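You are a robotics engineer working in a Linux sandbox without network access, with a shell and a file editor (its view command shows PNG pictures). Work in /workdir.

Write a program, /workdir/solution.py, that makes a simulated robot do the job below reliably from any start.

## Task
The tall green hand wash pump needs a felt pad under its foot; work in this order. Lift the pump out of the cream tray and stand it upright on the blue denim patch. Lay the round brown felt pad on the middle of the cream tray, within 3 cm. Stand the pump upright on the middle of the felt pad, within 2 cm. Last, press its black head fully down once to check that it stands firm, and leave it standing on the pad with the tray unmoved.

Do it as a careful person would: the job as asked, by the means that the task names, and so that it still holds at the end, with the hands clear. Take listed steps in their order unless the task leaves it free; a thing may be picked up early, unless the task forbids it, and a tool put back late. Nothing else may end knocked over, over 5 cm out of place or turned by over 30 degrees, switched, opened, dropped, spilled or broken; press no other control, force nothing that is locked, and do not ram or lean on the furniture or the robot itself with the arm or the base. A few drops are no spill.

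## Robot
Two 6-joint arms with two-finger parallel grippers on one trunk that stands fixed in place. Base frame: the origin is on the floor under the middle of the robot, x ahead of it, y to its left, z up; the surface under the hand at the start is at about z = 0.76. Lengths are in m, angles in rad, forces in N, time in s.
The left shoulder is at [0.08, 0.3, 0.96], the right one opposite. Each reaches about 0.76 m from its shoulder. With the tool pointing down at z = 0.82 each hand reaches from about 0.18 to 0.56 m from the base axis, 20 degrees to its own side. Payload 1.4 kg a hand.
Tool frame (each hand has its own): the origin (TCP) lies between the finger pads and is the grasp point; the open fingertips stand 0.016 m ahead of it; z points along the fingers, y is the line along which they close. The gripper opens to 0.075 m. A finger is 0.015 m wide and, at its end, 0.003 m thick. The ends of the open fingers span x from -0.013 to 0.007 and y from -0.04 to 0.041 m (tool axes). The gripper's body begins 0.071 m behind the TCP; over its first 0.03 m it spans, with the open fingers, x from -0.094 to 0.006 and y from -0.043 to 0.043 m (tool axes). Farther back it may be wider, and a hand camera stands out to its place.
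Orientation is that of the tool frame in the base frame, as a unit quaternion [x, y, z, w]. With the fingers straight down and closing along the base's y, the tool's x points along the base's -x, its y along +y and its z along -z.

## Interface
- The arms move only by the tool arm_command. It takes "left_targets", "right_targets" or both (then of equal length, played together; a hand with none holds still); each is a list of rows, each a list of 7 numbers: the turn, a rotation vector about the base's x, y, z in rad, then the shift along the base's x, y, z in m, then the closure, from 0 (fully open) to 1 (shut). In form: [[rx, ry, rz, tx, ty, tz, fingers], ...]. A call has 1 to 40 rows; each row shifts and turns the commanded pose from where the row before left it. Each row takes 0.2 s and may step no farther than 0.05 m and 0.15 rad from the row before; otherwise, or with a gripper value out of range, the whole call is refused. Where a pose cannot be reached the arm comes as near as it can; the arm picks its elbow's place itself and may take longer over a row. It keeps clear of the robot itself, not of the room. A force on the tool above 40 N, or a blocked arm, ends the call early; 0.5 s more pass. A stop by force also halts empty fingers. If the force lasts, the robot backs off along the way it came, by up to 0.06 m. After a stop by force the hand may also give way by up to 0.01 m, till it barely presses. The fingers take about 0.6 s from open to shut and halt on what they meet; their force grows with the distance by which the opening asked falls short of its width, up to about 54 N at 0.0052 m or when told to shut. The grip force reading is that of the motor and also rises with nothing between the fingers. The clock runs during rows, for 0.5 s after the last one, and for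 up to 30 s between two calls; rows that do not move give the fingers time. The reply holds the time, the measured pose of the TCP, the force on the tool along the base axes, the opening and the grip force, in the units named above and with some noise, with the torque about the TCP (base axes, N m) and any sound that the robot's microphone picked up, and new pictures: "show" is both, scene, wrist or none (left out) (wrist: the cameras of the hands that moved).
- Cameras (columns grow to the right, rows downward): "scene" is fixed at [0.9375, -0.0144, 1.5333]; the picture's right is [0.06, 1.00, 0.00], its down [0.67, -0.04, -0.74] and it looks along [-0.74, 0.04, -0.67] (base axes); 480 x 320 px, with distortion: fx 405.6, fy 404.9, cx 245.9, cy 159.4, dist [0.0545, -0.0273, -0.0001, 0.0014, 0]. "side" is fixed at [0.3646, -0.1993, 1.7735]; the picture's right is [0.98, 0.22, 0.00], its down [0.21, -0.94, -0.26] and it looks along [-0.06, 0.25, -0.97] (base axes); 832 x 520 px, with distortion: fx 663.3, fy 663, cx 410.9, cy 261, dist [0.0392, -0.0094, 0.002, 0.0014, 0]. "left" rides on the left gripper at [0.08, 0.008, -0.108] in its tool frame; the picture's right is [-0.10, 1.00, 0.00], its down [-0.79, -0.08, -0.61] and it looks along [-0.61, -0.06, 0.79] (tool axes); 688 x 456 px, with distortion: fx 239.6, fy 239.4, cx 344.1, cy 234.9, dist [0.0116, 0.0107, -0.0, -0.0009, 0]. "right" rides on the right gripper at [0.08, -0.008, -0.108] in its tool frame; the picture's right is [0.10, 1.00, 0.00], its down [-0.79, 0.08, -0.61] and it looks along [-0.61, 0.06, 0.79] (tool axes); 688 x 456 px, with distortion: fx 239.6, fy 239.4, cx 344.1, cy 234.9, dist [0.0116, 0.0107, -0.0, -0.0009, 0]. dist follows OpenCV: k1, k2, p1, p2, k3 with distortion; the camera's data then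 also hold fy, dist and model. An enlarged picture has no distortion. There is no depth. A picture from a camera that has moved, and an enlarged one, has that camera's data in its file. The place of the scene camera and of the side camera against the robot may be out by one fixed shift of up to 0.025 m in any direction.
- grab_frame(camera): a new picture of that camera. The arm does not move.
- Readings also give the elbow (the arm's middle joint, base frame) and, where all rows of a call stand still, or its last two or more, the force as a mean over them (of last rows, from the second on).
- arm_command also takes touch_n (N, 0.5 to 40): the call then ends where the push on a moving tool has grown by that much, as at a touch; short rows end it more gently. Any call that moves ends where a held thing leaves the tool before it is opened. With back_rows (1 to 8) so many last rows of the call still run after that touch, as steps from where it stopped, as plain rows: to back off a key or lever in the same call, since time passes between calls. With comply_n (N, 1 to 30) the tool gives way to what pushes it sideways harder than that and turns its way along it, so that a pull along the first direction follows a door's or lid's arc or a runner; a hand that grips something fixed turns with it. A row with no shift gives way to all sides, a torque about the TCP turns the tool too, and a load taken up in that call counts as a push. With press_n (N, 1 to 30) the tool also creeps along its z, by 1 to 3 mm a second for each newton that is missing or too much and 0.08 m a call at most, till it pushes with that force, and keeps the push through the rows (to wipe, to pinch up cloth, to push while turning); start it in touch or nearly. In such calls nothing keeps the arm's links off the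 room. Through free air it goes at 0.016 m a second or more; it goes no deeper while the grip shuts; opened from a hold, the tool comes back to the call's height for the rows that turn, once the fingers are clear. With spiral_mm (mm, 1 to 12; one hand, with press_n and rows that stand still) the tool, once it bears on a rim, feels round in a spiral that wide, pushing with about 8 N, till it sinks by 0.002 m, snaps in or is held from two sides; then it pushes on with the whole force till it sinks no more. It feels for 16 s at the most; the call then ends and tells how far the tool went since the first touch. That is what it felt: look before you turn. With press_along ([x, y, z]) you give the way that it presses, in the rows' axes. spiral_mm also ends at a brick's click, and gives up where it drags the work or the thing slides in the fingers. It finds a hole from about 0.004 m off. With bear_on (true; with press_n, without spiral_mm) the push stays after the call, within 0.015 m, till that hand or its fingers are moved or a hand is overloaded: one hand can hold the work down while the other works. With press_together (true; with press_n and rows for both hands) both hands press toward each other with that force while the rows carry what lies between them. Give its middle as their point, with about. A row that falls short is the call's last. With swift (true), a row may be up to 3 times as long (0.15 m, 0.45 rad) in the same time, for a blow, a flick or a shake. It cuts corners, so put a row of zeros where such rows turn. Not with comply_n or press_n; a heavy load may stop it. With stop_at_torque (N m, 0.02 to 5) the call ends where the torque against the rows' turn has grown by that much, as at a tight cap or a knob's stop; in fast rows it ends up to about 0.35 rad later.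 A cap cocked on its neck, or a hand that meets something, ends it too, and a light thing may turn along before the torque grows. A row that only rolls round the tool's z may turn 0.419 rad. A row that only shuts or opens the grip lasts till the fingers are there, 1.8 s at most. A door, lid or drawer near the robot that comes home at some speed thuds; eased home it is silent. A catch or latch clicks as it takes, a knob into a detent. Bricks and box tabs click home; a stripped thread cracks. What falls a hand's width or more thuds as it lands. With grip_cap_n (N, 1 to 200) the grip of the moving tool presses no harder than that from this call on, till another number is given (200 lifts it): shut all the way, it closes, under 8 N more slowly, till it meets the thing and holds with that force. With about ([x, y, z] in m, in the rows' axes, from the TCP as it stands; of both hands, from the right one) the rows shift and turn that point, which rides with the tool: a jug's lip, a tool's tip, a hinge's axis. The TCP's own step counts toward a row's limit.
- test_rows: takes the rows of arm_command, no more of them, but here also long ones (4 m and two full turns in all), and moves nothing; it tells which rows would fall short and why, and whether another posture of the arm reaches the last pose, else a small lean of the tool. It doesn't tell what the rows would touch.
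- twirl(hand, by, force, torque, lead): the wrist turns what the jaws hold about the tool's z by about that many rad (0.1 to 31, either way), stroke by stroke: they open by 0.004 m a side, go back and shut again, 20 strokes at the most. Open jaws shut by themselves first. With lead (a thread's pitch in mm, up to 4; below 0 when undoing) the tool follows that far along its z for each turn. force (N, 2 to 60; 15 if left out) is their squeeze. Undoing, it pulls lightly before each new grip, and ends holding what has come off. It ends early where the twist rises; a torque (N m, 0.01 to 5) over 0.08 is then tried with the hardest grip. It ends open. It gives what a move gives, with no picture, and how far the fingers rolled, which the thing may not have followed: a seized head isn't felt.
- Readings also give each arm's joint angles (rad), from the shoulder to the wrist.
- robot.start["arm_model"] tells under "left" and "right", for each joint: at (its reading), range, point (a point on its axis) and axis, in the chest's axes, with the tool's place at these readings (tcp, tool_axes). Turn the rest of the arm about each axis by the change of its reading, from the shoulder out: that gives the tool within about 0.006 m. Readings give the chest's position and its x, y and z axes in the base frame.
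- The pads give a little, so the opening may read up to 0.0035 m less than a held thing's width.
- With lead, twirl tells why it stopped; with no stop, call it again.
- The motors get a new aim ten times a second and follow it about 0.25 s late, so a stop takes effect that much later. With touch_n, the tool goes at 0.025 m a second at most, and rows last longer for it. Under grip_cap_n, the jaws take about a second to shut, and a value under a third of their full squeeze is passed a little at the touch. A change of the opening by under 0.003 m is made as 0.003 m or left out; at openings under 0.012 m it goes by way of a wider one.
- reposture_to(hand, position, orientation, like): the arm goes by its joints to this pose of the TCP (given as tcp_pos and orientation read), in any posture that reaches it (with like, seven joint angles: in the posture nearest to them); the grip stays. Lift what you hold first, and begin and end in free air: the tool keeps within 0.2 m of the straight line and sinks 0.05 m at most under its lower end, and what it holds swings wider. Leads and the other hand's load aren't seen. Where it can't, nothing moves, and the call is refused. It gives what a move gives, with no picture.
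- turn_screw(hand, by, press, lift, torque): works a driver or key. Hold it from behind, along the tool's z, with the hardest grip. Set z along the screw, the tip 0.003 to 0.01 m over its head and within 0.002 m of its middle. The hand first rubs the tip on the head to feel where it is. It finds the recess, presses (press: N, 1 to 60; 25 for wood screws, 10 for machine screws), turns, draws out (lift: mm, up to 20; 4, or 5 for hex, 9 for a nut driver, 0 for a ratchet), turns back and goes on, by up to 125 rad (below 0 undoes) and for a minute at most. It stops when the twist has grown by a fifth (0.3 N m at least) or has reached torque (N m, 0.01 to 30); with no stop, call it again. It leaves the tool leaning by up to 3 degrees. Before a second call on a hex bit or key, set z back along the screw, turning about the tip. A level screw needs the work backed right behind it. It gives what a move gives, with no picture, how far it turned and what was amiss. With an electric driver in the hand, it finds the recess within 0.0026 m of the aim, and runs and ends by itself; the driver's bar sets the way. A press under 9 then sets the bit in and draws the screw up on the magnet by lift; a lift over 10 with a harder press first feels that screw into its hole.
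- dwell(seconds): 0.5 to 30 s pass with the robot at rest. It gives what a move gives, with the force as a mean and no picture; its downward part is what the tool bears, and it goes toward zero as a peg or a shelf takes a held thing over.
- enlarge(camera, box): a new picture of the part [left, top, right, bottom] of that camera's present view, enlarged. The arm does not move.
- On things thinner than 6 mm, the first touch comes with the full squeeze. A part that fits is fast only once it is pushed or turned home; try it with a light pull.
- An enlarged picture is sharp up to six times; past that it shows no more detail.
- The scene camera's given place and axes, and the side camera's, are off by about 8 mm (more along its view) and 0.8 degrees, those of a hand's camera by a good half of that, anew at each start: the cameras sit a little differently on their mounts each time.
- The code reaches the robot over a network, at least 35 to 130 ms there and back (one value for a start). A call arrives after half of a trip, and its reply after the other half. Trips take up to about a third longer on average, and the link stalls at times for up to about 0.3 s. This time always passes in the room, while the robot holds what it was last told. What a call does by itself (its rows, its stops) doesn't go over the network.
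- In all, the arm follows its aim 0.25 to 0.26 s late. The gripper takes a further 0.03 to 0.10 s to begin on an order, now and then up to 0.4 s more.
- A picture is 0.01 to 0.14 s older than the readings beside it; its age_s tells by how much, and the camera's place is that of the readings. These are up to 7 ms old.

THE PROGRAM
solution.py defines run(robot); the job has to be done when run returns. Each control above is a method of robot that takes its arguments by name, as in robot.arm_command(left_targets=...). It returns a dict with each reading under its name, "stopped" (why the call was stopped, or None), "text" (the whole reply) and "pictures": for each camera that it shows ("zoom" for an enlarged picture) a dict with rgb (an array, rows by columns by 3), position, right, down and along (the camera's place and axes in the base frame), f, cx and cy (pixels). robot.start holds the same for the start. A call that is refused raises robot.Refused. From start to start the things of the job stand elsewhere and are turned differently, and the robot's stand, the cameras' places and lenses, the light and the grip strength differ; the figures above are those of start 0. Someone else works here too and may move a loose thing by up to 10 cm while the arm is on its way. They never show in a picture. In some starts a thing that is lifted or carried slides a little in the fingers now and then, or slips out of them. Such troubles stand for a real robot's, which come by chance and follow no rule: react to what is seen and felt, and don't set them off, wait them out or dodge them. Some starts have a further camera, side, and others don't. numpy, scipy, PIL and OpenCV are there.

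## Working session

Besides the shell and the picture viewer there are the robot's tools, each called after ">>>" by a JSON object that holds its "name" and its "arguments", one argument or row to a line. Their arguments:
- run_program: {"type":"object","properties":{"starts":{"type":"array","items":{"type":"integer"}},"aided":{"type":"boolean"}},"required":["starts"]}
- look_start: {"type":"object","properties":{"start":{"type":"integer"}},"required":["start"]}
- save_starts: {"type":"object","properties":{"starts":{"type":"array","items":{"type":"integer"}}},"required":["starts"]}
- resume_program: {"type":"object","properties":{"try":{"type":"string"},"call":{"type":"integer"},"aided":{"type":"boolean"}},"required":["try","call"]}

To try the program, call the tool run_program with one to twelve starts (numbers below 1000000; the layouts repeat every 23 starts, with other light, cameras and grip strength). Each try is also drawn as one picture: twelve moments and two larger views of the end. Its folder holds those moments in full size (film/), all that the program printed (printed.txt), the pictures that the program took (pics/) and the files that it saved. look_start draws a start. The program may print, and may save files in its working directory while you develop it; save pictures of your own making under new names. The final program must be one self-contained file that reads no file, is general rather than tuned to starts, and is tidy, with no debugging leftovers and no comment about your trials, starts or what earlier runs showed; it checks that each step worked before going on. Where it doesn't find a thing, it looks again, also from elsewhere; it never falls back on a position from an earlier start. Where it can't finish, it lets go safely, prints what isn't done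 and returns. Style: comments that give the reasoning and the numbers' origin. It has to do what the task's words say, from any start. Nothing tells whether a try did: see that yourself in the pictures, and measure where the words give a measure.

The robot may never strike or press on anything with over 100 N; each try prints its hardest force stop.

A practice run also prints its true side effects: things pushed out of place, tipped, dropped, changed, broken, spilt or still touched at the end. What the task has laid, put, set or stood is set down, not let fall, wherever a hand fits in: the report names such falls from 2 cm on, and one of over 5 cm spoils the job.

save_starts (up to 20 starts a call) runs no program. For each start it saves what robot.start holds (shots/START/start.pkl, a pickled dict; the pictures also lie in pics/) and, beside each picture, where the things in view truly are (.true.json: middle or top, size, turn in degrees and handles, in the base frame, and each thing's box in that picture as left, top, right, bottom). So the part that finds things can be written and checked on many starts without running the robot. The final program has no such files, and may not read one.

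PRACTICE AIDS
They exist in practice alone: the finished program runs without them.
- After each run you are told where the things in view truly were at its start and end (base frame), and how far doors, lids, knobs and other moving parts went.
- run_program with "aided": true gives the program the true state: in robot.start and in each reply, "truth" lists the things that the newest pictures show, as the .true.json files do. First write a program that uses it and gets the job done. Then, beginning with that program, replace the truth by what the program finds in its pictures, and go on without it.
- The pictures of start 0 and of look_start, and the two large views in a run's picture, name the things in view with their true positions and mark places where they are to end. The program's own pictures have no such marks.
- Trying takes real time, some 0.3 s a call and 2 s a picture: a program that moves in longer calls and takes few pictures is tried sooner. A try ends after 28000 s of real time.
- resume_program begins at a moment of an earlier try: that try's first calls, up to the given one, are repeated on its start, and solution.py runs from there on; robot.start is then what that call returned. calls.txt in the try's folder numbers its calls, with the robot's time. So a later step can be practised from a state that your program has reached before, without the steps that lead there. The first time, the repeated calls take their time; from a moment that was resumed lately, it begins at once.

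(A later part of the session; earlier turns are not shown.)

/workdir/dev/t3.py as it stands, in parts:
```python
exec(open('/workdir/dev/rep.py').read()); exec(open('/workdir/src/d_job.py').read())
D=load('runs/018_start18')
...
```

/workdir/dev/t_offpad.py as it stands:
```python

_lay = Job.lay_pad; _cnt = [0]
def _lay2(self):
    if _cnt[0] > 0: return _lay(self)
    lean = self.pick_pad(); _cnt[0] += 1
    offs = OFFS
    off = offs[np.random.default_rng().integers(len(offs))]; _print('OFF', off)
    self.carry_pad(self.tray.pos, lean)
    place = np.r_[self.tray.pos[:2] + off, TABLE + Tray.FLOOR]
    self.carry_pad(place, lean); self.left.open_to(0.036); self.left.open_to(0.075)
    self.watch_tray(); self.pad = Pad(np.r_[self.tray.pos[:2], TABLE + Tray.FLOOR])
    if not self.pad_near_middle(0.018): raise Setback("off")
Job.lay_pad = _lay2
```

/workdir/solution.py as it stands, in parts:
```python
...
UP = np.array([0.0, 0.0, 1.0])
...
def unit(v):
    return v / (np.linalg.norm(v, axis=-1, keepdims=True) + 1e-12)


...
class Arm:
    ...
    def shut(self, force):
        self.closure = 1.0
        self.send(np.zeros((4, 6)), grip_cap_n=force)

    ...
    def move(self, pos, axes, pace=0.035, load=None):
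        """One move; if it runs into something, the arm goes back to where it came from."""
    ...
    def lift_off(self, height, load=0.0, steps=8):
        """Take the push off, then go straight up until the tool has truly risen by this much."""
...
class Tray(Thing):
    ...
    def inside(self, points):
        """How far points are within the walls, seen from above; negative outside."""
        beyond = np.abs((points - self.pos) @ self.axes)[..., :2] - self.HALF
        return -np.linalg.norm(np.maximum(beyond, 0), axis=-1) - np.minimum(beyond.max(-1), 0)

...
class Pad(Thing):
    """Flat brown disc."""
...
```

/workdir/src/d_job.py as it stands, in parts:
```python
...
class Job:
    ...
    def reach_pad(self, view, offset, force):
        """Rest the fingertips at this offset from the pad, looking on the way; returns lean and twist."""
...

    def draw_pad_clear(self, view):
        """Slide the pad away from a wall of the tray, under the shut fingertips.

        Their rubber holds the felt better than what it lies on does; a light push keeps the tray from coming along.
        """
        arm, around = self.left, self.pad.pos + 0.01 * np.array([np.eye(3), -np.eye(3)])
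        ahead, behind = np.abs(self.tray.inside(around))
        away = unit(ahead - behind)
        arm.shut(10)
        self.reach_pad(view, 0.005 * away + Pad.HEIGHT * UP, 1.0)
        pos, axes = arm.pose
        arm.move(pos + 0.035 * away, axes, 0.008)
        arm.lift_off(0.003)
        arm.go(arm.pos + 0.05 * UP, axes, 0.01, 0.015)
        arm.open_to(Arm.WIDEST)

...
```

>>> {"name": "run_program", "arguments": {
  "starts": [20,12,1,7,16,3],
  "aided": true
}}

```text
start 20: the program ran to its end; ended at 281 s after 237 calls; force stops 0; side effects: none; picture: runs/031_start20/film.png
truly, at the start (base frame, m): hand wash pump middle [0.485, 0.05, 0.84], turned 90.0 degrees; denim patch middle [0.482, -0.218, 0.763], its own corners [[0.569, -0.27, 0.763], [0.555, -0.153, 0.765], [0.398, -0.168, 0.763], [0.412, -0.285, 0.763]], 100% lying open; felt pad middle [0.422, 0.261, 0.762], turned -99.0 degrees; guest tray middle [0.485, 0.05, 0.777], turned 90.0 degrees; hand wash pump head middle [0.492, 0.05, 0.939], slid to -0.0 (shut 0.0, open 0.013); red wool cake middle [0.456, 0.4, 0.79], turned -90.0 degrees; sewing machine sew key middle [0.636, -0.398, 0.925], slid to -0.0 (shut 0.0, open 0.002); sewing machine foot lifter middle [0.676, -0.353, 0.943], turned to 40.0 degrees (shut 0.0, open 40.0); wool winder crank middle [0.529, 0.56, 0.829], turned to 0.0 degrees (shut 0.0, open 180.0); wool winder spindle middle [0.586, 0.56, 0.873], turned to 0.0 degrees (shut 0.0, open 90.0); white bobbin middle [0.736, -0.22, 0.766], turned 90.0 degrees; blue thread spool middle [0.716, -0.14, 0.781], turned 90.0 degrees; sewing machine middle [0.676, -0.53, 0.899], turned -90.0 degrees; brass thimble middle [0.676, -0.06, 0.771], turned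 90.0 degrees; button press lever middle [0.679, 0.098, 1.082], turned to 0.0 degrees (shut 0.0, open 66.0); button press ram middle [0.751, 0.129, 0.937], slid to 0.0 (shut 0.0, open 0.076)
truly, at the end (base frame, m): hand wash pump middle [0.475, 0.058, 0.844], turned 91.0 degrees; denim patch middle [0.482, -0.218, 0.763], its own corners [[0.569, -0.27, 0.763], [0.555, -0.153, 0.765], [0.398, -0.168, 0.763], [0.412, -0.285, 0.763]], 100% lying open; felt pad middle [0.477, 0.056, 0.766], turned -121.0 degrees; guest tray middle [0.483, 0.05, 0.777], turned 90.0 degrees; hand wash pump head middle [0.481, 0.058, 0.943], slid to -0.0 (shut 0.0, open 0.013); red wool cake middle [0.456, 0.4, 0.79], turned -90.0 degrees; button press lever middle [0.679, 0.098, 1.082], turned to 0.0 degrees (shut 0.0, open 66.0); brass thimble middle [0.676, -0.06, 0.771], turned 90.0 degrees; blue thread spool middle [0.716, -0.14, 0.781], turned 90.0 degrees; button press ram middle [0.751, 0.129, 0.937], slid to 0.0 (shut 0.0, open 0.076)
truly, parts that move: hand wash pump head slides from 0 (shut) to 13 (open) mm: -0 at the start, -0 to 13 on the way, -0 at the end; sewing machine sew key slides from 0 (shut) to 2 (open) mm: -0 at the start, -0 to -0 on the way, -0 at the end; sewing machine foot lifter turns from 0 (shut) to 40 (open) degrees: 40 at the start, 40 to 40 on the way, 40 at the end; wool winder crank turns from 0 (shut) to 180 (open) degrees: 0 at the start, 0 to 0 on the way, 0 at the end; wool winder spindle turns from 0 (shut) to 90 (open) degrees: 0 at the start, 0 to 0 on the way, 0 at the end; button press lever turns from 0 (shut) to 66 (open) degrees: 0 at the start, 0 to 0 on the way, 0 at the end; button press ram slides from 0 (shut) to 76 (open) mm: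 0 at the start, 0 to 0 on the way, 0 at the end; sewing machine switch turns from -7 (shut) to 7 (open) degrees: -7 at the start, -7 to -7 on the way, -7 at the end
OFF (0.052, 0.05)
Setback: off.
Finished.
calls 237 pics 60 time 280.9

start 12: the program ran to its end; ended at 258 s after 215 calls; force stops 0; side effects: none; picture: runs/031_start12/film.png
truly, at the start (base frame, m): hand wash pump middle [0.485, 0.05, 0.84], turned 90.0 degrees; denim patch middle [0.482, -0.218, 0.763], its own corners [[0.569, -0.27, 0.763], [0.555, -0.153, 0.765], [0.398, -0.168, 0.763], [0.412, -0.285, 0.763]], 100% lying open; felt pad middle [0.525, 0.229, 0.762], turned -15.0 degrees; guest tray middle [0.485, 0.05, 0.777], turned 90.0 degrees; hand wash pump head middle [0.492, 0.05, 0.939], slid to -0.0 (shut 0.0, open 0.013); red wool cake middle [0.456, 0.4, 0.79], turned -90.0 degrees; sewing machine sew key middle [0.636, -0.398, 0.925], slid to -0.0 (shut 0.0, open 0.002); sewing machine foot lifter middle [0.676, -0.353, 0.943], turned to 40.0 degrees (shut 0.0, open 40.0); wool winder crank middle [0.529, 0.56, 0.829], turned to 0.0 degrees (shut 0.0, open 180.0); sewing machine presser foot middle [0.678, -0.398, 0.852], slid to 0.016 (shut 0.0, open 0.016); wool winder spindle middle [0.586, 0.56, 0.873], turned to 0.0 degrees (shut 0.0, open 90.0); white bobbin middle [0.736, -0.22, 0.766], turned 90.0 degrees; blue thread spool middle [0.716, -0.14, 0.781], turned 90.0 degrees; sewing machine middle [0.676, -0.53, 0.899], turned -90.0 degrees; brass thimble middle [0.676, -0.06, 0.771], turned 90.0 degrees; button press ram middle [0.751, 0.129, 0.937], slid to 0.0 (shut 0.0, open 0.076)
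truly, at the end (base frame, m): hand wash pump middle [0.478, 0.048, 0.844], turned 89.0 degrees; denim patch middle [0.482, -0.218, 0.763], its own corners [[0.569, -0.27, 0.763], [0.555, -0.153, 0.765], [0.398, -0.168, 0.763], [0.412, -0.285, 0.763]], 100% lying open; felt pad middle [0.48, 0.05, 0.766], turned -29.0 degrees; guest tray middle [0.48, 0.046, 0.777], turned 91.0 degrees; hand wash pump head middle [0.485, 0.048, 0.943], slid to -0.0 (shut 0.0, open 0.013); red wool cake middle [0.456, 0.4, 0.79], turned -90.0 degrees; button press lever middle [0.679, 0.098, 1.082], turned to 0.0 degrees (shut 0.0, open 66.0); brass thimble middle [0.676, -0.06, 0.771], turned 90.0 degrees; blue thread spool middle [0.716, -0.14, 0.781], turned 90.0 degrees; button press ram middle [0.751, 0.129, 0.937], slid to 0.0 (shut 0.0, open 0.076); sewing machine foot lifter middle [0.676, -0.353, 0.943], turned to 40.0 degrees (shut 0.0, open 40.0); sewing machine sew key middle [0.636, -0.398, 0.925], slid to -0.0 (shut 0.0, open 0.002)
truly, parts that move: hand wash pump head slides from 0 (shut) to 13 (open) mm: -0 at the start, -0 to 13 on the way, -0 at the end; sewing machine sew key slides from 0 (shut) to 2 (open) mm: -0 at the start, -0 to -0 on the way, -0 at the end; sewing machine foot lifter turns from 0 (shut) to 40 (open) degrees: 40 at the start, 40 to 40 on the way, 40 at the end; wool winder crank turns from 0 (shut) to 180 (open) degrees: 0 at the start, 0 to 0 on the way, 0 at the end; sewing machine presser foot slides from 0 (shut) to 16 (open) mm: 16 at the start, 16 to 16 on the way, 16 at the end; wool winder spindle turns from 0 (shut) to 90 (open) degrees: 0 at the start, 0 to 0 on the way, 0 at the end; button press ram slides from 0 (shut) to 76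 (open) mm: 0 at the start, 0 to 0 on the way, 0 at the end; button press lever turns from 0 (shut) to 66 (open) degrees: 0 at the start, 0 to 0 on the way, 0 at the end
OFF (0.052, 0.05)
Setback: off.
Finished.
calls 215 pics 59 time 257.6

start 1: the program ran to its end; ended at 364 s after 297 calls; force stops 0; side effects: none; picture: runs/031_start1/film.png
truly, at the start (base frame, m): hand wash pump middle [0.535, 0.05, 0.84], turned 90.0 degrees; denim patch middle [0.532, -0.218, 0.763], its own corners [[0.619, -0.27, 0.763], [0.605, -0.153, 0.765], [0.448, -0.168, 0.763], [0.462, -0.285, 0.763]], 100% lying open; felt pad middle [0.481, 0.289, 0.762], turned -124.0 degrees; guest tray middle [0.535, 0.05, 0.777], turned 90.0 degrees; hand wash pump head middle [0.542, 0.05, 0.939], slid to -0.0 (shut 0.0, open 0.013); red wool cake middle [0.506, 0.4, 0.79], turned -90.0 degrees; sewing machine sew key middle [0.686, -0.398, 0.925], slid to -0.0 (shut 0.0, open 0.002); wool winder crank middle [0.579, 0.56, 0.829], turned to 0.0 degrees (shut 0.0, open 180.0); sewing machine needle bar middle [0.714, -0.398, 0.88], slid to 0.0003 (shut 0.0, open 0.015); sewing machine foot lifter middle [0.726, -0.353, 0.943], turned to 40.0 degrees (shut 0.0, open 40.0); sewing machine presser foot middle [0.728, -0.398, 0.852], slid to 0.016 (shut 0.0, open 0.016); wool winder spindle middle [0.636, 0.56, 0.873], turned to 0.0 degrees (shut 0.0, open 90.0); sewing machine middle [0.726, -0.53, 0.899], turned -90.0 degrees; white bobbin middle [0.786, -0.22, 0.766], turned 90.0 degrees; blue thread spool middle [0.766, -0.14, 0.781], turned 90.0 degrees; brass thimble middle [0.726, -0.06, 0.771], turned 90.0 degrees
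truly, at the end (base frame, m): hand wash pump middle [0.541, 0.037, 0.844], turned 108.0 degrees; denim patch middle [0.532, -0.218, 0.763], its own corners [[0.619, -0.27, 0.763], [0.605, -0.153, 0.765], [0.448, -0.168, 0.763], [0.462, -0.285, 0.763]], 100% lying open; felt pad middle [0.543, 0.035, 0.766], turned -81.0 degrees; guest tray middle [0.537, 0.028, 0.777], turned 90.0 degrees; hand wash pump head middle [0.547, 0.039, 0.943], slid to -0.0 (shut 0.0, open 0.013); red wool cake middle [0.506, 0.4, 0.79], turned -90.0 degrees; button press lever middle [0.729, 0.098, 1.082], turned to 0.0 degrees (shut 0.0, open 66.0); brass thimble middle [0.726, -0.06, 0.771], turned 90.0 degrees; blue thread spool middle [0.766, -0.14, 0.781], turned 90.0 degrees; button press ram middle [0.801, 0.129, 0.937], slid to 0.0 (shut 0.0, open 0.076); sewing machine foot lifter middle [0.726, -0.353, 0.943], turned to 40.0 degrees (shut 0.0, open 40.0); sewing machine sew key middle [0.686, -0.398, 0.925], slid to -0.0 (shut 0.0, open 0.002)
truly, parts that move: hand wash pump head slides from 0 (shut) to 13 (open) mm: -0 at the start, -0 to 13 on the way, -0 at the end; sewing machine sew key slides from 0 (shut) to 2 (open) mm: -0 at the start, -0 to -0 on the way, -0 at the end; wool winder crank turns from 0 (shut) to 180 (open) degrees: 0 at the start, 0 to 0 on the way, 0 at the end; sewing machine needle bar slides from 0 (shut) to 15 (open) mm: 0.3 at the start, 0.3 to 0.3 on the way, 0.3 at the end; sewing machine foot lifter turns from 0 (shut) to 40 (open) degrees: 40 at the start, 40 to 40 on the way, 40 at the end; sewing machine presser foot slides from 0 (shut) to 16 (open) mm: 16 at the start, 16 to 16 on the way, 16 at the end; wool winder spindle turns from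 0 (shut) to 90 (open) degrees: 0 at the start, 0 to 0 on the way, 0 at the end; button press lever turns from 0 (shut) to 66 (open) degrees: 0 at the start, 0 to 0 on the way, 0 at the end
OFF (0.0, 0.1)
Setback: off.
Setback: the right arm was stopped: stopped in row 8 (right hand): the held thing left the tool; the commanded pose is now the measured one.
Finished.
calls 297 pics 79 time 363.6

start 7: the program ran to its end; ended at 477 s after 321 calls; force stops 0; side effects: felt pad tipped; felt pad was let fall 2 cm into its place; picture: runs/031_start7/film.png
truly, at the start (base frame, m): hand wash pump middle [0.485, 0.05, 0.84], turned 90.0 degrees; denim patch middle [0.482, -0.218, 0.763], its own corners [[0.569, -0.27, 0.763], [0.555, -0.153, 0.765], [0.398, -0.168, 0.763], [0.412, -0.285, 0.763]], 100% lying open; felt pad middle [0.4, 0.27, 0.762], turned -106.0 degrees; guest tray middle [0.485, 0.05, 0.777], turned 90.0 degrees; hand wash pump head middle [0.492, 0.05, 0.939], slid to -0.0 (shut 0.0, open 0.013); red wool cake middle [0.456, 0.4, 0.79], turned -90.0 degrees; sewing machine sew key middle [0.636, -0.398, 0.925], slid to -0.0 (shut 0.0, open 0.002); wool winder crank middle [0.529, 0.56, 0.829], turned to 0.0 degrees (shut 0.0, open 180.0); wool winder spindle middle [0.586, 0.56, 0.873], turned to 0.0 degrees (shut 0.0, open 90.0); white bobbin middle [0.736, -0.22, 0.766], turned 90.0 degrees; blue thread spool middle [0.716, -0.14, 0.781], turned 90.0 degrees; sewing machine middle [0.676, -0.53, 0.899], turned -90.0 degrees; brass thimble middle [0.676, -0.06, 0.771], turned 90.0 degrees; button press ram middle [0.751, 0.129, 0.937], slid to 0.0 (shut 0.0, open 0.076); button press lever middle [0.679, 0.098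, 1.082], turned to 0.0 degrees (shut 0.0, open 66.0); white thread spool middle [0.676, -0.54, 1.049], turned 90.0 degrees
truly, at the end (base frame, m): hand wash pump middle [0.479, -0.219, 0.84], turned 61.0 degrees; denim patch middle [0.482, -0.218, 0.763], its own corners [[0.569, -0.27, 0.763], [0.555, -0.153, 0.765], [0.398, -0.168, 0.763], [0.412, -0.285, 0.763]], 100% lying open; felt pad middle [0.429, 0.088, 0.776], turned -120.0 degrees; guest tray middle [0.485, 0.05, 0.777], turned 90.0 degrees; hand wash pump head middle [0.486, -0.222, 0.939], slid to -0.0 (shut 0.0, open 0.013); sewing machine sew key middle [0.636, -0.398, 0.925], slid to -0.0 (shut 0.0, open 0.002); sewing machine foot lifter middle [0.676, -0.353, 0.943], turned to 40.0 degrees (shut 0.0, open 40.0); sewing machine needle bar middle [0.664, -0.398, 0.88], slid to 0.0003 (shut 0.0, open 0.015); sewing machine presser foot middle [0.678, -0.398, 0.852], slid to 0.016 (shut 0.0, open 0.016); button press lever middle [0.679, 0.098, 1.082], turned to 0.0 degrees (shut 0.0, open 66.0); brass thimble middle [0.676, -0.06, 0.771], turned 90.0 degrees; blue thread spool middle [0.716, -0.14, 0.781], turned 90.0 degrees; white bobbin middle [0.736, -0.22, 0.766], turned 90.0 degrees; button press ram middle [0.751, 0.129, 0.937], slid to 0.0 (shut 0.0, open 0.076); sewing machine middle [0.676, -0.53, 0.899], turned -90.0 degrees; bare steel bobbin middle [0.786, -0.26, 0.766], turned 90.0 degrees
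truly, parts that move: hand wash pump head slides from 0 (shut) to 13 (open) mm: -0 at the start, -0 to -0 on the way, -0 at the end; sewing machine sew key slides from 0 (shut) to 2 (open) mm: -0 at the start, -0 to -0 on the way, -0 at the end; wool winder crank turns from 0 (shut) to 180 (open) degrees: 0 at the start, 0 to 0 on the way, 0 at the end; wool winder spindle turns from 0 (shut) to 90 (open) degrees: 0 at the start, 0 to 0 on the way, 0 at the end; button press ram slides from 0 (shut) to 76 (open) mm: 0 at the start, 0 to 0 on the way, 0 at the end; button press lever turns from 0 (shut) to 66 (open) degrees: 0 at the start, 0 to 0 on the way, 0 at the end; sewing machine switch turns from -7 (shut) to 7 (open) degrees: -7 at the start, -7 to -7 on the way, -7 at the end; bobbin winder switch turns from -7 (shut) to 7 (open) degrees: -7 at the start, -7 to -7 on the way, -7 at the end
OFF (-0.052, 0.03)
Setback: off.
Setback: can't see the pad and the tray.
Setback: can't see the pad and the tray.
Setback: can't see the pad and the tray.
Setback: can't see the pad and the tray.
Setback: can't see the pad and the tray.
Setback: can't see the pad and the tray.
Setback: can't see the pad and the tray.
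Setback: can't see the pad and the tray.
Setback: can't see the pad and the tray.
Setback: can't see the pad and the tray.
Setback: can't see the pad and the tray.
Setback: can't see the pad and the tray.
Not done: lay the pad on the middle of the tray; stand the pump on the middle of the pad; press the pump's head fully down; leave the pump on the pad with the tray unmoved.
calls 321 pics 144 time 476.9

start 16: the program ran to its end; ended at 251 s after 208 calls; force stops 0; side effects: none; picture: runs/031_start16/film.png
truly, at the start (base frame, m): hand wash pump middle [0.435, 0.05, 0.84], turned 90.0 degrees; denim patch middle [0.432, -0.218, 0.763], its own corners [[0.519, -0.27, 0.763], [0.505, -0.153, 0.765], [0.348, -0.168, 0.763], [0.362, -0.285, 0.763]], 100% lying open; felt pad middle [0.41, 0.233, 0.762], turned 6.0 degrees; guest tray middle [0.435, 0.05, 0.777], turned 90.0 degrees; hand wash pump head middle [0.442, 0.05, 0.939], slid to -0.0 (shut 0.0, open 0.013); red wool cake middle [0.406, 0.4, 0.79], turned -90.0 degrees; sewing machine sew key middle [0.586, -0.398, 0.925], slid to -0.0 (shut 0.0, open 0.002); wool winder crank middle [0.479, 0.56, 0.829], turned to 0.0 degrees (shut 0.0, open 180.0); wool winder spindle middle [0.536, 0.56, 0.873], turned to 0.0 degrees (shut 0.0, open 90.0); white bobbin middle [0.686, -0.22, 0.766], turned 90.0 degrees; blue thread spool middle [0.666, -0.14, 0.781], turned 90.0 degrees; sewing machine middle [0.626, -0.53, 0.899], turned -90.0 degrees; brass thimble middle [0.626, -0.06, 0.771], turned 90.0 degrees; button press ram middle [0.701, 0.129, 0.937], slid to 0.0 (shut 0.0, open 0.076); bare steel bobbin middle [0.736, -0.26, 0.766], turned 90.0 degrees; button press lever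 middle [0.629, 0.098, 1.082], turned to 0.0 degrees (shut 0.0, open 66.0)
truly, at the end (base frame, m): hand wash pump middle [0.437, 0.055, 0.844], turned 90.0 degrees; denim patch middle [0.432, -0.218, 0.763], its own corners [[0.519, -0.27, 0.763], [0.505, -0.153, 0.765], [0.348, -0.168, 0.763], [0.362, -0.285, 0.763]], 100% lying open; felt pad middle [0.434, 0.052, 0.766], turned -11.0 degrees; guest tray middle [0.433, 0.051, 0.777], turned 90.0 degrees; hand wash pump head middle [0.444, 0.055, 0.943], slid to -0.0 (shut 0.0, open 0.013); red wool cake middle [0.406, 0.4, 0.79], turned -90.0 degrees; button press lever middle [0.629, 0.098, 1.082], turned to 0.0 degrees (shut 0.0, open 66.0); brass thimble middle [0.626, -0.06, 0.771], turned 90.0 degrees; blue thread spool middle [0.666, -0.14, 0.781], turned 90.0 degrees; sewing machine foot lifter middle [0.626, -0.353, 0.943], turned to 40.0 degrees (shut 0.0, open 40.0); sewing machine sew key middle [0.586, -0.398, 0.925], slid to -0.0 (shut 0.0, open 0.002); button press ram middle [0.701, 0.129, 0.937], slid to 0.0 (shut 0.0, open 0.076)
truly, parts that move: hand wash pump head slides from 0 (shut) to 13 (open) mm: -0 at the start, -0 to 13 on the way, -0 at the end; sewing machine sew key slides from 0 (shut) to 2 (open) mm: -0 at the start, -0 to -0 on the way, -0 at the end; wool winder crank turns from 0 (shut) to 180 (open) degrees: 0 at the start, 0 to 0 on the way, 0 at the end; wool winder spindle turns from 0 (shut) to 90 (open) degrees: 0 at the start, 0 to 0 on the way, 0 at the end; button press ram slides from 0 (shut) to 76 (open) mm: 0 at the start, 0 to 0 on the way, 0 at the end; button press lever turns from 0 (shut) to 66 (open) degrees: 0 at the start, 0 to 0 on the way, 0 at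 the end; sewing machine switch turns from -7 (shut) to 7 (open) degrees: -7 at the start, -7 to -7 on the way, -7 at the end; bobbin winder switch turns from -7 (shut) to 7 (open) degrees: -7 at the start, -7 to -7 on the way, -7 at the end
OFF (0.052, 0.05)
Setback: off.
Finished.
calls 208 pics 59 time 251.1

start 3: the program ran to its end; ended at 288 s after 225 calls; force stops 0; side effects: none; picture: runs/031_start3/film.png
truly, at the start (base frame, m): hand wash pump middle [0.435, 0.05, 0.84], turned 90.0 degrees; denim patch middle [0.432, -0.218, 0.763], its own corners [[0.519, -0.27, 0.763], [0.505, -0.153, 0.765], [0.348, -0.168, 0.763], [0.362, -0.285, 0.763]], 100% lying open; felt pad middle [0.461, 0.237, 0.762], turned -60.0 degrees; guest tray middle [0.435, 0.05, 0.777], turned 90.0 degrees; hand wash pump head middle [0.442, 0.05, 0.939], slid to -0.0 (shut 0.0, open 0.013); red wool cake middle [0.406, 0.4, 0.79], turned -90.0 degrees; sewing machine sew key middle [0.586, -0.398, 0.925], slid to -0.0 (shut 0.0, open 0.002); sewing machine foot lifter middle [0.626, -0.353, 0.943], turned to 40.0 degrees (shut 0.0, open 40.0); wool winder crank middle [0.479, 0.56, 0.829], turned to 0.0 degrees (shut 0.0, open 180.0); wool winder spindle middle [0.536, 0.56, 0.873], turned to 0.0 degrees (shut 0.0, open 90.0); white bobbin middle [0.686, -0.22, 0.766], turned 90.0 degrees; blue thread spool middle [0.666, -0.14, 0.781], turned 90.0 degrees; sewing machine middle [0.626, -0.53, 0.899], turned -90.0 degrees; button press ram middle [0.701, 0.129, 0.937], slid to 0.0 (shut 0.0, open 0.076); brass thimble middle [0.626, -0.06, 0.771], turned 90.0 degrees; bare steel bobbin middle [0.736, -0.26, 0.766], turned 90.0 degrees
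truly, at the end (base frame, m): hand wash pump middle [0.439, 0.047, 0.844], turned 90.0 degrees; denim patch middle [0.432, -0.218, 0.763], its own corners [[0.519, -0.27, 0.763], [0.505, -0.153, 0.765], [0.348, -0.168, 0.763], [0.362, -0.285, 0.763]], 100% lying open; felt pad middle [0.439, 0.046, 0.766], turned -133.0 degrees; guest tray middle [0.436, 0.051, 0.777], turned 90.0 degrees; hand wash pump head middle [0.446, 0.047, 0.943], slid to -0.0 (shut 0.0, open 0.013); red wool cake middle [0.406, 0.4, 0.79], turned -90.0 degrees; button press lever middle [0.629, 0.098, 1.082], turned to 0.0 degrees (shut 0.0, open 66.0); brass thimble middle [0.626, -0.06, 0.771], turned 90.0 degrees; blue thread spool middle [0.666, -0.14, 0.781], turned 90.0 degrees; sewing machine foot lifter middle [0.626, -0.353, 0.943], turned to 40.0 degrees (shut 0.0, open 40.0); button press ram middle [0.701, 0.129, 0.937], slid to 0.0 (shut 0.0, open 0.076); sewing machine sew key middle [0.586, -0.398, 0.925], slid to -0.0 (shut 0.0, open 0.002)
truly, parts that move: hand wash pump head slides from 0 (shut) to 13 (open) mm: -0 at the start, -0 to 13 on the way, -0 at the end; sewing machine sew key slides from 0 (shut) to 2 (open) mm: -0 at the start, -0 to -0 on the way, -0 at the end; sewing machine foot lifter turns from 0 (shut) to 40 (open) degrees: 40 at the start, 40 to 40 on the way, 40 at the end; wool winder crank turns from 0 (shut) to 180 (open) degrees: 0 at the start, 0 to 0 on the way, 0 at the end; wool winder spindle turns from 0 (shut) to 90 (open) degrees: 0 at the start, 0 to 0 on the way, 0 at the end; button press ram slides from 0 (shut) to 76 (open) mm: 0 at the start, 0 to 0 on the way, 0 at the end; button press lever turns from 0 (shut) to 66 (open) degrees: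 0 at the start, 0 to 0 on the way, 0 at the end; sewing machine switch turns from -7 (shut) to 7 (open) degrees: -7 at the start, -7 to -7 on the way, -7 at the end
OFF (-0.052, 0.03)
Setback: off.
Finished.
calls 225 pics 69 time 287.4
```

```bash
cd /workdir && python3 - <<'P'
p='src/d_job.py'; s=open(p).read()
old=s[s.index('    def draw_pad_clear'):s.index('        arm.lift_off(0.003)\n')]
new='''    def draw_pad_clear(self, view):
        """Slide the pad away from a wall of the tray under the shut fingertips, whose rubber holds it best."""
        arm, around = self.left, self.pad.pos + 0.01 * np.array([np.eye(3), -np.eye(3)])
        ahead, behind = np.abs(self.tray.inside(around))
        away = unit(ahead - behind)
        # In the tray, go no farther than a finger needs: the light tray may come along part of the way.
        distance = 0.018 if self.tray.inside(self.pad.pos) > 0 else 0.035
        arm.shut(10)
        self.reach_pad(view, 0.005 * away + Pad.HEIGHT * UP, 1.0)
        pos, axes = arm.pose
        arm.move(pos + distance * away, axes, 0.008)
'''
s=s.replace(old,new)
open(p,'w').write(s)
P
./build.sh && cat dev/t_offpad.py >> solution.py && echo 'OFFS=[(-0.02,0.1),(0.0,0.1),(0.02,-0.1),(0.0,0.145)]' >> solution.py && cd /tmp/imp && python3 -c "import runpy; runpy.run_path('/workdir/solution.py')"
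```

```text
1337 lines
```

>>> {"name": "run_program", "arguments": {
  "starts": [20,1,16,9,11],
  "aided": true
}}

```text
start 20: the program ran to its end; ended at 432 s after 353 calls; force stops 0; side effects: hand wash tipped; hand wash on the floor; picture: runs/032_start20/film.png
truly, at the start (base frame, m): hand wash pump middle [0.485, 0.05, 0.84], turned 90.0 degrees; denim patch middle [0.482, -0.218, 0.763], its own corners [[0.569, -0.27, 0.763], [0.555, -0.153, 0.765], [0.398, -0.168, 0.763], [0.412, -0.285, 0.763]], 100% lying open; felt pad middle [0.422, 0.261, 0.762], turned -99.0 degrees; guest tray middle [0.485, 0.05, 0.777], turned 90.0 degrees; hand wash pump head middle [0.492, 0.05, 0.939], slid to -0.0 (shut 0.0, open 0.013); red wool cake middle [0.456, 0.4, 0.79], turned -90.0 degrees; sewing machine sew key middle [0.636, -0.398, 0.925], slid to -0.0 (shut 0.0, open 0.002); sewing machine foot lifter middle [0.676, -0.353, 0.943], turned to 40.0 degrees (shut 0.0, open 40.0); wool winder crank middle [0.529, 0.56, 0.829], turned to 0.0 degrees (shut 0.0, open 180.0); wool winder spindle middle [0.586, 0.56, 0.873], turned to 0.0 degrees (shut 0.0, open 90.0); white bobbin middle [0.736, -0.22, 0.766], turned 90.0 degrees; blue thread spool middle [0.716, -0.14, 0.781], turned 90.0 degrees; sewing machine middle [0.676, -0.53, 0.899], turned -90.0 degrees; brass thimble middle [0.676, -0.06, 0.771], turned 90.0 degrees; button press lever middle [0.679, 0.098, 1.082], turned to 0.0 degrees (shut 0.0, open 66.0); button press ram middle [0.751, 0.129, 0.937], slid to 0.0 (shut 0.0, open 0.076)
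truly, at the end (base frame, m): hand wash pump middle [-0.075, 0.356, 0.023], turned 107.0 degrees; denim patch middle [0.482, -0.218, 0.763], its own corners [[0.569, -0.27, 0.763], [0.555, -0.153, 0.765], [0.398, -0.168, 0.763], [0.412, -0.285, 0.763]], 100% lying open; felt pad middle [0.484, 0.058, 0.766], turned -52.0 degrees; guest tray middle [0.481, 0.049, 0.777], turned 91.0 degrees; hand wash pump head middle [0.017, 0.392, 0.02], slid to -0.0 (shut 0.0, open 0.013); button press lever middle [0.679, 0.098, 1.082], turned to 0.0 degrees (shut 0.0, open 66.0); red wool cake middle [0.456, 0.4, 0.79], turned -90.0 degrees; brass thimble middle [0.676, -0.06, 0.771], turned 90.0 degrees; button press ram middle [0.751, 0.129, 0.937], slid to 0.0 (shut 0.0, open 0.076); blue thread spool middle [0.716, -0.14, 0.781], turned 90.0 degrees
truly, parts that move: hand wash pump head slides from 0 (shut) to 13 (open) mm: -0 at the start, -0 to -0 on the way, -0 at the end; sewing machine sew key slides from 0 (shut) to 2 (open) mm: -0 at the start, -0 to -0 on the way, -0 at the end; sewing machine foot lifter turns from 0 (shut) to 40 (open) degrees: 40 at the start, 40 to 40 on the way, 40 at the end; wool winder crank turns from 0 (shut) to 180 (open) degrees: 0 at the start, 0 to 0 on the way, 0 at the end; wool winder spindle turns from 0 (shut) to 90 (open) degrees: 0 at the start, 0 to 0 on the way, 0 at the end; button press lever turns from 0 (shut) to 66 (open) degrees: 0 at the start, 0 to 0 on the way, 0 at the end; button press ram slides from 0 (shut) to 76 (open) mm: 0 at the start, 0 to 0 on the way, 0 at the end; sewing machine switch turns from -7 (shut) to 7 (open) degrees: -7 at the start, -7 to -7 on the way, -7 at the end
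OFF (-0.02, 0.1)
Setback: off.
Setback: the pump isn't standing upright on the pad.
Setback: can't see the pump.
Setback: can't see the pump.
Setback: can't see the pump.
Setback: can't see the pump.
Setback: can't see the pump.
Setback: can't see the pump.
Setback: can't see the pump.
Setback: can't see the pump.
Setback: can't see the pump.
Setback: can't see the pump.
Setback: can't see the pump.
Not done: stand the pump on the middle of the pad; press the pump's head fully down; leave the pump on the pad with the tray unmoved.
calls 353 pics 112 time 432.3

start 1: the program ran to its end; ended at 510 s after 345 calls; force stops 0; side effects: felt pad was let fall 3 cm into its place; picture: runs/032_start1/film.png
truly, at the start (base frame, m): hand wash pump middle [0.535, 0.05, 0.84], turned 90.0 degrees; denim patch middle [0.532, -0.218, 0.763], its own corners [[0.619, -0.27, 0.763], [0.605, -0.153, 0.765], [0.448, -0.168, 0.763], [0.462, -0.285, 0.763]], 100% lying open; felt pad middle [0.481, 0.289, 0.762], turned -124.0 degrees; guest tray middle [0.535, 0.05, 0.777], turned 90.0 degrees; hand wash pump head middle [0.542, 0.05, 0.939], slid to -0.0 (shut 0.0, open 0.013); red wool cake middle [0.506, 0.4, 0.79], turned -90.0 degrees; sewing machine sew key middle [0.686, -0.398, 0.925], slid to -0.0 (shut 0.0, open 0.002); wool winder crank middle [0.579, 0.56, 0.829], turned to 0.0 degrees (shut 0.0, open 180.0); sewing machine needle bar middle [0.714, -0.398, 0.88], slid to 0.0003 (shut 0.0, open 0.015); sewing machine foot lifter middle [0.726, -0.353, 0.943], turned to 40.0 degrees (shut 0.0, open 40.0); sewing machine presser foot middle [0.728, -0.398, 0.852], slid to 0.016 (shut 0.0, open 0.016); wool winder spindle middle [0.636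, 0.56, 0.873], turned to 0.0 degrees (shut 0.0, open 90.0); sewing machine middle [0.726, -0.53, 0.899], turned -90.0 degrees; white bobbin middle [0.786, -0.22, 0.766], turned 90.0 degrees; blue thread spool middle [0.766, -0.14, 0.781], turned 90.0 degrees; brass thimble middle [0.726, -0.06, 0.771], turned 90.0 degrees
truly, at the end (base frame, m): hand wash pump middle [0.535, -0.217, 0.84], turned 64.0 degrees; denim patch middle [0.532, -0.218, 0.763], its own corners [[0.619, -0.27, 0.763], [0.605, -0.153, 0.765], [0.448, -0.168, 0.763], [0.462, -0.285, 0.763]], 100% lying open; felt pad middle [0.495, 0.072, 0.766], turned 72.0 degrees; guest tray middle [0.54, 0.051, 0.777], turned 89.0 degrees; hand wash pump head middle [0.541, -0.221, 0.939], slid to -0.0 (shut 0.0, open 0.013); sewing machine sew key middle [0.686, -0.398, 0.925], slid to -0.0 (shut 0.0, open 0.002); sewing machine foot lifter middle [0.726, -0.353, 0.943], turned to 40.0 degrees (shut 0.0, open 40.0); sewing machine needle bar middle [0.714, -0.398, 0.88], slid to 0.0003 (shut 0.0, open 0.015); sewing machine presser foot middle [0.728, -0.398, 0.852], slid to 0.016 (shut 0.0, open 0.016); brass thimble middle [0.726, -0.06, 0.771], turned 90.0 degrees; blue thread spool middle [0.766, -0.14, 0.781], turned 90.0 degrees; white bobbin middle [0.786, -0.22, 0.766], turned 90.0 degrees; button press lever middle [0.729, 0.098, 1.082], turned to 0.0 degrees (shut 0.0, open 66.0); bare steel bobbin middle [0.836, -0.26, 0.766], turned 90.0 degrees; sewing machine middle [0.726, -0.53, 0.899], turned -90.0 degrees
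truly, parts that move: hand wash pump head slides from 0 (shut) to 13 (open) mm: -0 at the start, -0 to -0 on the way, -0 at the end; sewing machine sew key slides from 0 (shut) to 2 (open) mm: -0 at the start, -0 to -0 on the way, -0 at the end; wool winder crank turns from 0 (shut) to 180 (open) degrees: 0 at the start, 0 to 0 on the way, 0 at the end; sewing machine needle bar slides from 0 (shut) to 15 (open) mm: 0.3 at the start, 0.3 to 0.3 on the way, 0.3 at the end; sewing machine foot lifter turns from 0 (shut) to 40 (open) degrees: 40 at the start, 40 to 40 on the way, 40 at the end; sewing machine presser foot slides from 0 (shut) to 16 (open) mm: 16 at the start, 16 to 16 on the way, 16 at the end; wool winder spindle turns from 0 (shut) to 90 (open) degrees: 0 at the start, 0 to 0 on the way, 0 at the end; button press lever turns from 0 (shut) to 66 (open) degrees: 0 at the start, 0 to 0 on the way, 0 at the end
OFF (0.0, 0.1)
Setback: the left arm was stopped: stopped in row 15 (left hand): the held thing left the tool; the commanded pose is now the measured one.
Setback: the left arm was stopped: stopped in row 4 (left hand): the held thing left the tool; the commanded pose is now the measured one.
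Setback: can't see the pad and the tray.
Setback: can't see the pad and the tray.
Setback: can't see the pad and the tray.
Setback: can't see the pad and the tray.
Setback: can't see the pad and the tray.
Setback: can't see the pad and the tray.
Setback: can't see the pad and the tray.
Setback: can't see the pad and the tray.
Setback: can't see the pad and the tray.
Setback: can't see the pad and the tray.
Setback: can't see the pad and the tray.
Not done: lay the pad on the middle of the tray; stand the pump on the middle of the pad; press the pump's head fully down; leave the pump on the pad with the tray unmoved.
calls 345 pics 136 time 509.9

start 16: the program ran to its end; ended at 275 s after 221 calls; force stops 0; side effects: none; picture: runs/032_start16/film.png
truly, at the start (base frame, m): hand wash pump middle [0.435, 0.05, 0.84], turned 90.0 degrees; denim patch middle [0.432, -0.218, 0.763], its own corners [[0.519, -0.27, 0.763], [0.505, -0.153, 0.765], [0.348, -0.168, 0.763], [0.362, -0.285, 0.763]], 100% lying open; felt pad middle [0.41, 0.233, 0.762], turned 6.0 degrees; guest tray middle [0.435, 0.05, 0.777], turned 90.0 degrees; hand wash pump head middle [0.442, 0.05, 0.939], slid to -0.0 (shut 0.0, open 0.013); red wool cake middle [0.406, 0.4, 0.79], turned -90.0 degrees; sewing machine sew key middle [0.586, -0.398, 0.925], slid to -0.0 (shut 0.0, open 0.002); wool winder crank middle [0.479, 0.56, 0.829], turned to 0.0 degrees (shut 0.0, open 180.0); wool winder spindle middle [0.536, 0.56, 0.873], turned to 0.0 degrees (shut 0.0, open 90.0); white bobbin middle [0.686, -0.22, 0.766], turned 90.0 degrees; blue thread spool middle [0.666, -0.14, 0.781], turned 90.0 degrees; sewing machine middle [0.626, -0.53, 0.899], turned -90.0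 degrees; brass thimble middle [0.626, -0.06, 0.771], turned 90.0 degrees; button press ram middle [0.701, 0.129, 0.937], slid to 0.0 (shut 0.0, open 0.076); bare steel bobbin middle [0.736, -0.26, 0.766], turned 90.0 degrees; button press lever middle [0.629, 0.098, 1.082], turned to 0.0 degrees (shut 0.0, open 66.0)
truly, at the end (base frame, m): hand wash pump middle [0.431, 0.055, 0.844], turned 91.0 degrees; denim patch middle [0.432, -0.218, 0.763], its own corners [[0.519, -0.27, 0.763], [0.505, -0.153, 0.765], [0.348, -0.168, 0.763], [0.362, -0.285, 0.763]], 100% lying open; felt pad middle [0.429, 0.054, 0.766], turned 76.0 degrees; guest tray middle [0.435, 0.05, 0.777], turned 90.0 degrees; hand wash pump head middle [0.439, 0.055, 0.943], slid to -0.0 (shut 0.0, open 0.013); red wool cake middle [0.406, 0.4, 0.79], turned -90.0 degrees; button press lever middle [0.629, 0.098, 1.082], turned to 0.0 degrees (shut 0.0, open 66.0); brass thimble middle [0.626, -0.06, 0.771], turned 90.0 degrees; blue thread spool middle [0.666, -0.14, 0.781], turned 90.0 degrees; button press ram middle [0.701, 0.129, 0.937], slid to 0.0 (shut 0.0, open 0.076); sewing machine foot lifter middle [0.626, -0.353, 0.943], turned to 40.0 degrees (shut 0.0, open 40.0); sewing machine sew key middle [0.586, -0.398, 0.925], slid to -0.0 (shut 0.0, open 0.002)
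truly, parts that move: hand wash pump head slides from 0 (shut) to 13 (open) mm: -0 at the start, -0 to 13 on the way, -0 at the end; sewing machine sew key slides from 0 (shut) to 2 (open) mm: -0 at the start, -0 to -0 on the way, -0 at the end; wool winder crank turns from 0 (shut) to 180 (open) degrees: 0 at the start, 0 to 0 on the way, 0 at the end; wool winder spindle turns from 0 (shut) to 90 (open) degrees: 0 at the start, 0 to 0 on the way, 0 at the end; button press ram slides from 0 (shut) to 76 (open) mm: 0 at the start, 0 to 0 on the way, 0 at the end; button press lever turns from 0 (shut) to 66 (open) degrees: 0 at the start, 0 to 0 on the way, 0 at the end; sewing machine switch turns from -7 (shut) to 7 (open) degrees: -7 at the start, -7 to -7 on the way, -7 at the end; bobbin winder switch turns from -7 (shut) to 7 (open) degrees: -7 at the start, -7 to -7 on the way, -7 at the end
OFF (-0.02, 0.1)
Setback: off.
Finished.
calls 221 pics 61 time 274.2

start 9: the program ran to its end; ended at 255 s after 210 calls; force stops 0; side effects: felt pad tipped; picture: runs/032_start9/film.png
truly, at the start (base frame, m): hand wash pump middle [0.485, 0.05, 0.84], turned 90.0 degrees; denim patch middle [0.482, -0.218, 0.763], its own corners [[0.569, -0.27, 0.763], [0.555, -0.153, 0.765], [0.398, -0.168, 0.763], [0.412, -0.285, 0.763]], 100% lying open; felt pad middle [0.561, 0.25, 0.762], turned 0.0 degrees; guest tray middle [0.485, 0.05, 0.777], turned 90.0 degrees; hand wash pump head middle [0.492, 0.05, 0.939], slid to -0.0 (shut 0.0, open 0.013); red wool cake middle [0.456, 0.4, 0.79], turned -90.0 degrees; sewing machine sew key middle [0.636, -0.398, 0.925], slid to -0.0 (shut 0.0, open 0.002); sewing machine foot lifter middle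 [0.676, -0.353, 0.943], turned to 40.0 degrees (shut 0.0, open 40.0); wool winder crank middle [0.529, 0.56, 0.829], turned to 0.0 degrees (shut 0.0, open 180.0); sewing machine presser foot middle [0.678, -0.398, 0.852], slid to 0.016 (shut 0.0, open 0.016); wool winder spindle middle [0.586, 0.56, 0.873], turned to 0.0 degrees (shut 0.0, open 90.0); white bobbin middle [0.736, -0.22, 0.766], turned 90.0 degrees; blue thread spool middle [0.716, -0.14, 0.781], turned 90.0 degrees; sewing machine middle [0.676, -0.53, 0.899], turned -90.0 degrees; brass thimble middle [0.676, -0.06, 0.771], turned 90.0 degrees; button press ram middle [0.751, 0.129, 0.937], slid to 0.0 (shut 0.0, open 0.076)
truly, at the end (base frame, m): hand wash pump middle [0.487, 0.06, 0.844], turned 91.0 degrees; denim patch middle [0.482, -0.218, 0.763], its own corners [[0.569, -0.27, 0.763], [0.555, -0.153, 0.765], [0.398, -0.168, 0.763], [0.412, -0.285, 0.763]], 100% lying open; felt pad middle [0.488, 0.06, 0.766], turned 120.0 degrees; guest tray middle [0.484, 0.05, 0.777], turned 90.0 degrees; hand wash pump head middle [0.494, 0.06, 0.943], slid to -0.0 (shut 0.0, open 0.013); red wool cake middle [0.456, 0.4, 0.79], turned -90.0 degrees; button press lever middle [0.679, 0.098, 1.082], turned to 0.0 degrees (shut 0.0, open 66.0); brass thimble middle [0.676, -0.06, 0.771], turned 90.0 degrees; blue thread spool middle [0.716, -0.14, 0.781], turned 90.0 degrees; button press ram middle [0.751, 0.129, 0.937], slid to 0.0 (shut 0.0, open 0.076); sewing machine foot lifter middle [0.676, -0.353, 0.943], turned to 40.0 degrees (shut 0.0, open 40.0)
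truly, parts that move: hand wash pump head slides from 0 (shut) to 13 (open) mm: -0 at the start, -0 to 13 on the way, -0 at the end; sewing machine sew key slides from 0 (shut) to 2 (open) mm: -0 at the start, -0 to -0 on the way, -0 at the end; sewing machine foot lifter turns from 0 (shut) to 40 (open) degrees: 40 at the start, 40 to 40 on the way, 40 at the end; wool winder crank turns from 0 (shut) to 180 (open) degrees: 0 at the start, 0 to 0 on the way, 0 at the end; sewing machine presser foot slides from 0 (shut) to 16 (open) mm: 16 at the start, 16 to 16 on the way, 16 at the end; wool winder spindle turns from 0 (shut) to 90 (open) degrees: 0 at the start, 0 to 0 on the way, 0 at the end; button press ram slides from 0 (shut) to 76 (open) mm: 0 at the start, 0 to 0 on the way, 0 at the end; button press lever turns from 0 (shut) to 66 (open) degrees: 0 at the start, 0 to 0 on the way, 0 at the end
OFF (-0.02, 0.1)
Setback: off.
Finished.
calls 210 pics 56 time 254.7

start 11: the program ran to its end; ended at 314 s after 253 calls; force stops 0; side effects: none; picture: runs/032_start11/film.png
truly, at the start (base frame, m): hand wash pump middle [0.485, 0.1, 0.84], turned 90.0 degrees; denim patch middle [0.482, -0.168, 0.763], its own corners [[0.569, -0.22, 0.763], [0.555, -0.103, 0.765], [0.398, -0.118, 0.763], [0.412, -0.235, 0.763]], 100% lying open; felt pad middle [0.565, 0.335, 0.762], turned 57.0 degrees; guest tray middle [0.485, 0.1, 0.777], turned 90.0 degrees; hand wash pump head middle [0.492, 0.1, 0.939], slid to -0.0 (shut 0.0, open 0.013); red wool cake middle [0.456, 0.45, 0.79], turned -90.0 degrees; sewing machine sew key middle [0.636, -0.348, 0.925], slid to -0.0 (shut 0.0, open 0.002); wool winder crank middle [0.529, 0.61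, 0.829], turned to 0.0 degrees (shut 0.0, open 180.0); sewing machine middle [0.676, -0.48, 0.899], turned -90.0 degrees; wool winder spindle middle [0.586, 0.61, 0.873], turned to 0.0 degrees (shut 0.0, open 90.0); button press lever middle [0.679, 0.148, 1.082], turned to 0.0 degrees (shut 0.0, open 66.0); button press ram middle [0.751, 0.179, 0.937], slid to 0.0 (shut 0.0, open 0.076); white bobbin middle [0.736, -0.17, 0.766], turned 90.0 degrees; sewing machine switch middle [0.618, -0.62, 0.85], turned to -7.0 degrees (shut -7.0, open 7.0); blue thread spool middle [0.716, -0.09, 0.781], turned 90.0 degrees; bare steel bobbin middle [0.786, -0.21, 0.766], turned 90.0 degrees
truly, at the end (base frame, m): hand wash pump middle [0.478, 0.109, 0.844], turned 111.0 degrees; denim patch middle [0.482, -0.168, 0.763], its own corners [[0.569, -0.22, 0.763], [0.555, -0.103, 0.765], [0.398, -0.118, 0.763], [0.412, -0.235, 0.763]], 100% lying open; felt pad middle [0.481, 0.105, 0.766], turned 89.0 degrees; guest tray middle [0.484, 0.099, 0.777], turned 90.0 degrees; hand wash pump head middle [0.484, 0.113, 0.943], slid to -0.0 (shut 0.0, open 0.013); red wool cake middle [0.456, 0.45, 0.79], turned -90.0 degrees; button press lever middle [0.679, 0.148, 1.082], turned to 0.0 degrees (shut 0.0, open 66.0); brass thimble middle [0.676, -0.01, 0.771], turned 90.0 degrees; blue thread spool middle [0.716, -0.09, 0.781], turned 90.0 degrees; sewing machine foot lifter middle [0.676, -0.303, 0.943], turned to 40.0 degrees (shut 0.0, open 40.0); sewing machine sew key middle [0.636, -0.348, 0.925], slid to -0.0 (shut 0.0, open 0.002); button press ram middle [0.751, 0.179, 0.937], slid to 0.0 (shut 0.0, open 0.076)
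truly, parts that move: hand wash pump head slides from 0 (shut) to 13 (open) mm: -0 at the start, -0 to 13 on the way, -0 at the end; sewing machine sew key slides from 0 (shut) to 2 (open) mm: -0 at the start, -0 to -0 on the way, -0 at the end; wool winder crank turns from 0 (shut) to 180 (open) degrees: 0 at the start, 0 to 0 on the way, 0 at the end; wool winder spindle turns from 0 (shut) to 90 (open) degrees: 0 at the start, 0 to 0 on the way, 0 at the end; button press lever turns from 0 (shut) to 66 (open) degrees: 0 at the start, 0 to 0 on the way, 0 at the end; button press ram slides from 0 (shut) to 76 (open) mm: 0 at the start, 0 to 0 on the way, 0 at the end; sewing machine switch turns from -7 (shut) to 7 (open) degrees: -7 at the start, -7 to -7 on the way, -7 at the end; sewing machine foot lifter turns from 0 (shut) to 40 (open) degrees: 40 at the start, 40 to 40 on the way, 40 at the end
Setback: the right arm was stopped: stopped in row 10 (right hand): the held thing left the tool; the commanded pose is now the measured one.
OFF (0.0, 0.1)
Setback: off.
Finished.
calls 253 pics 69 time 313.2
```

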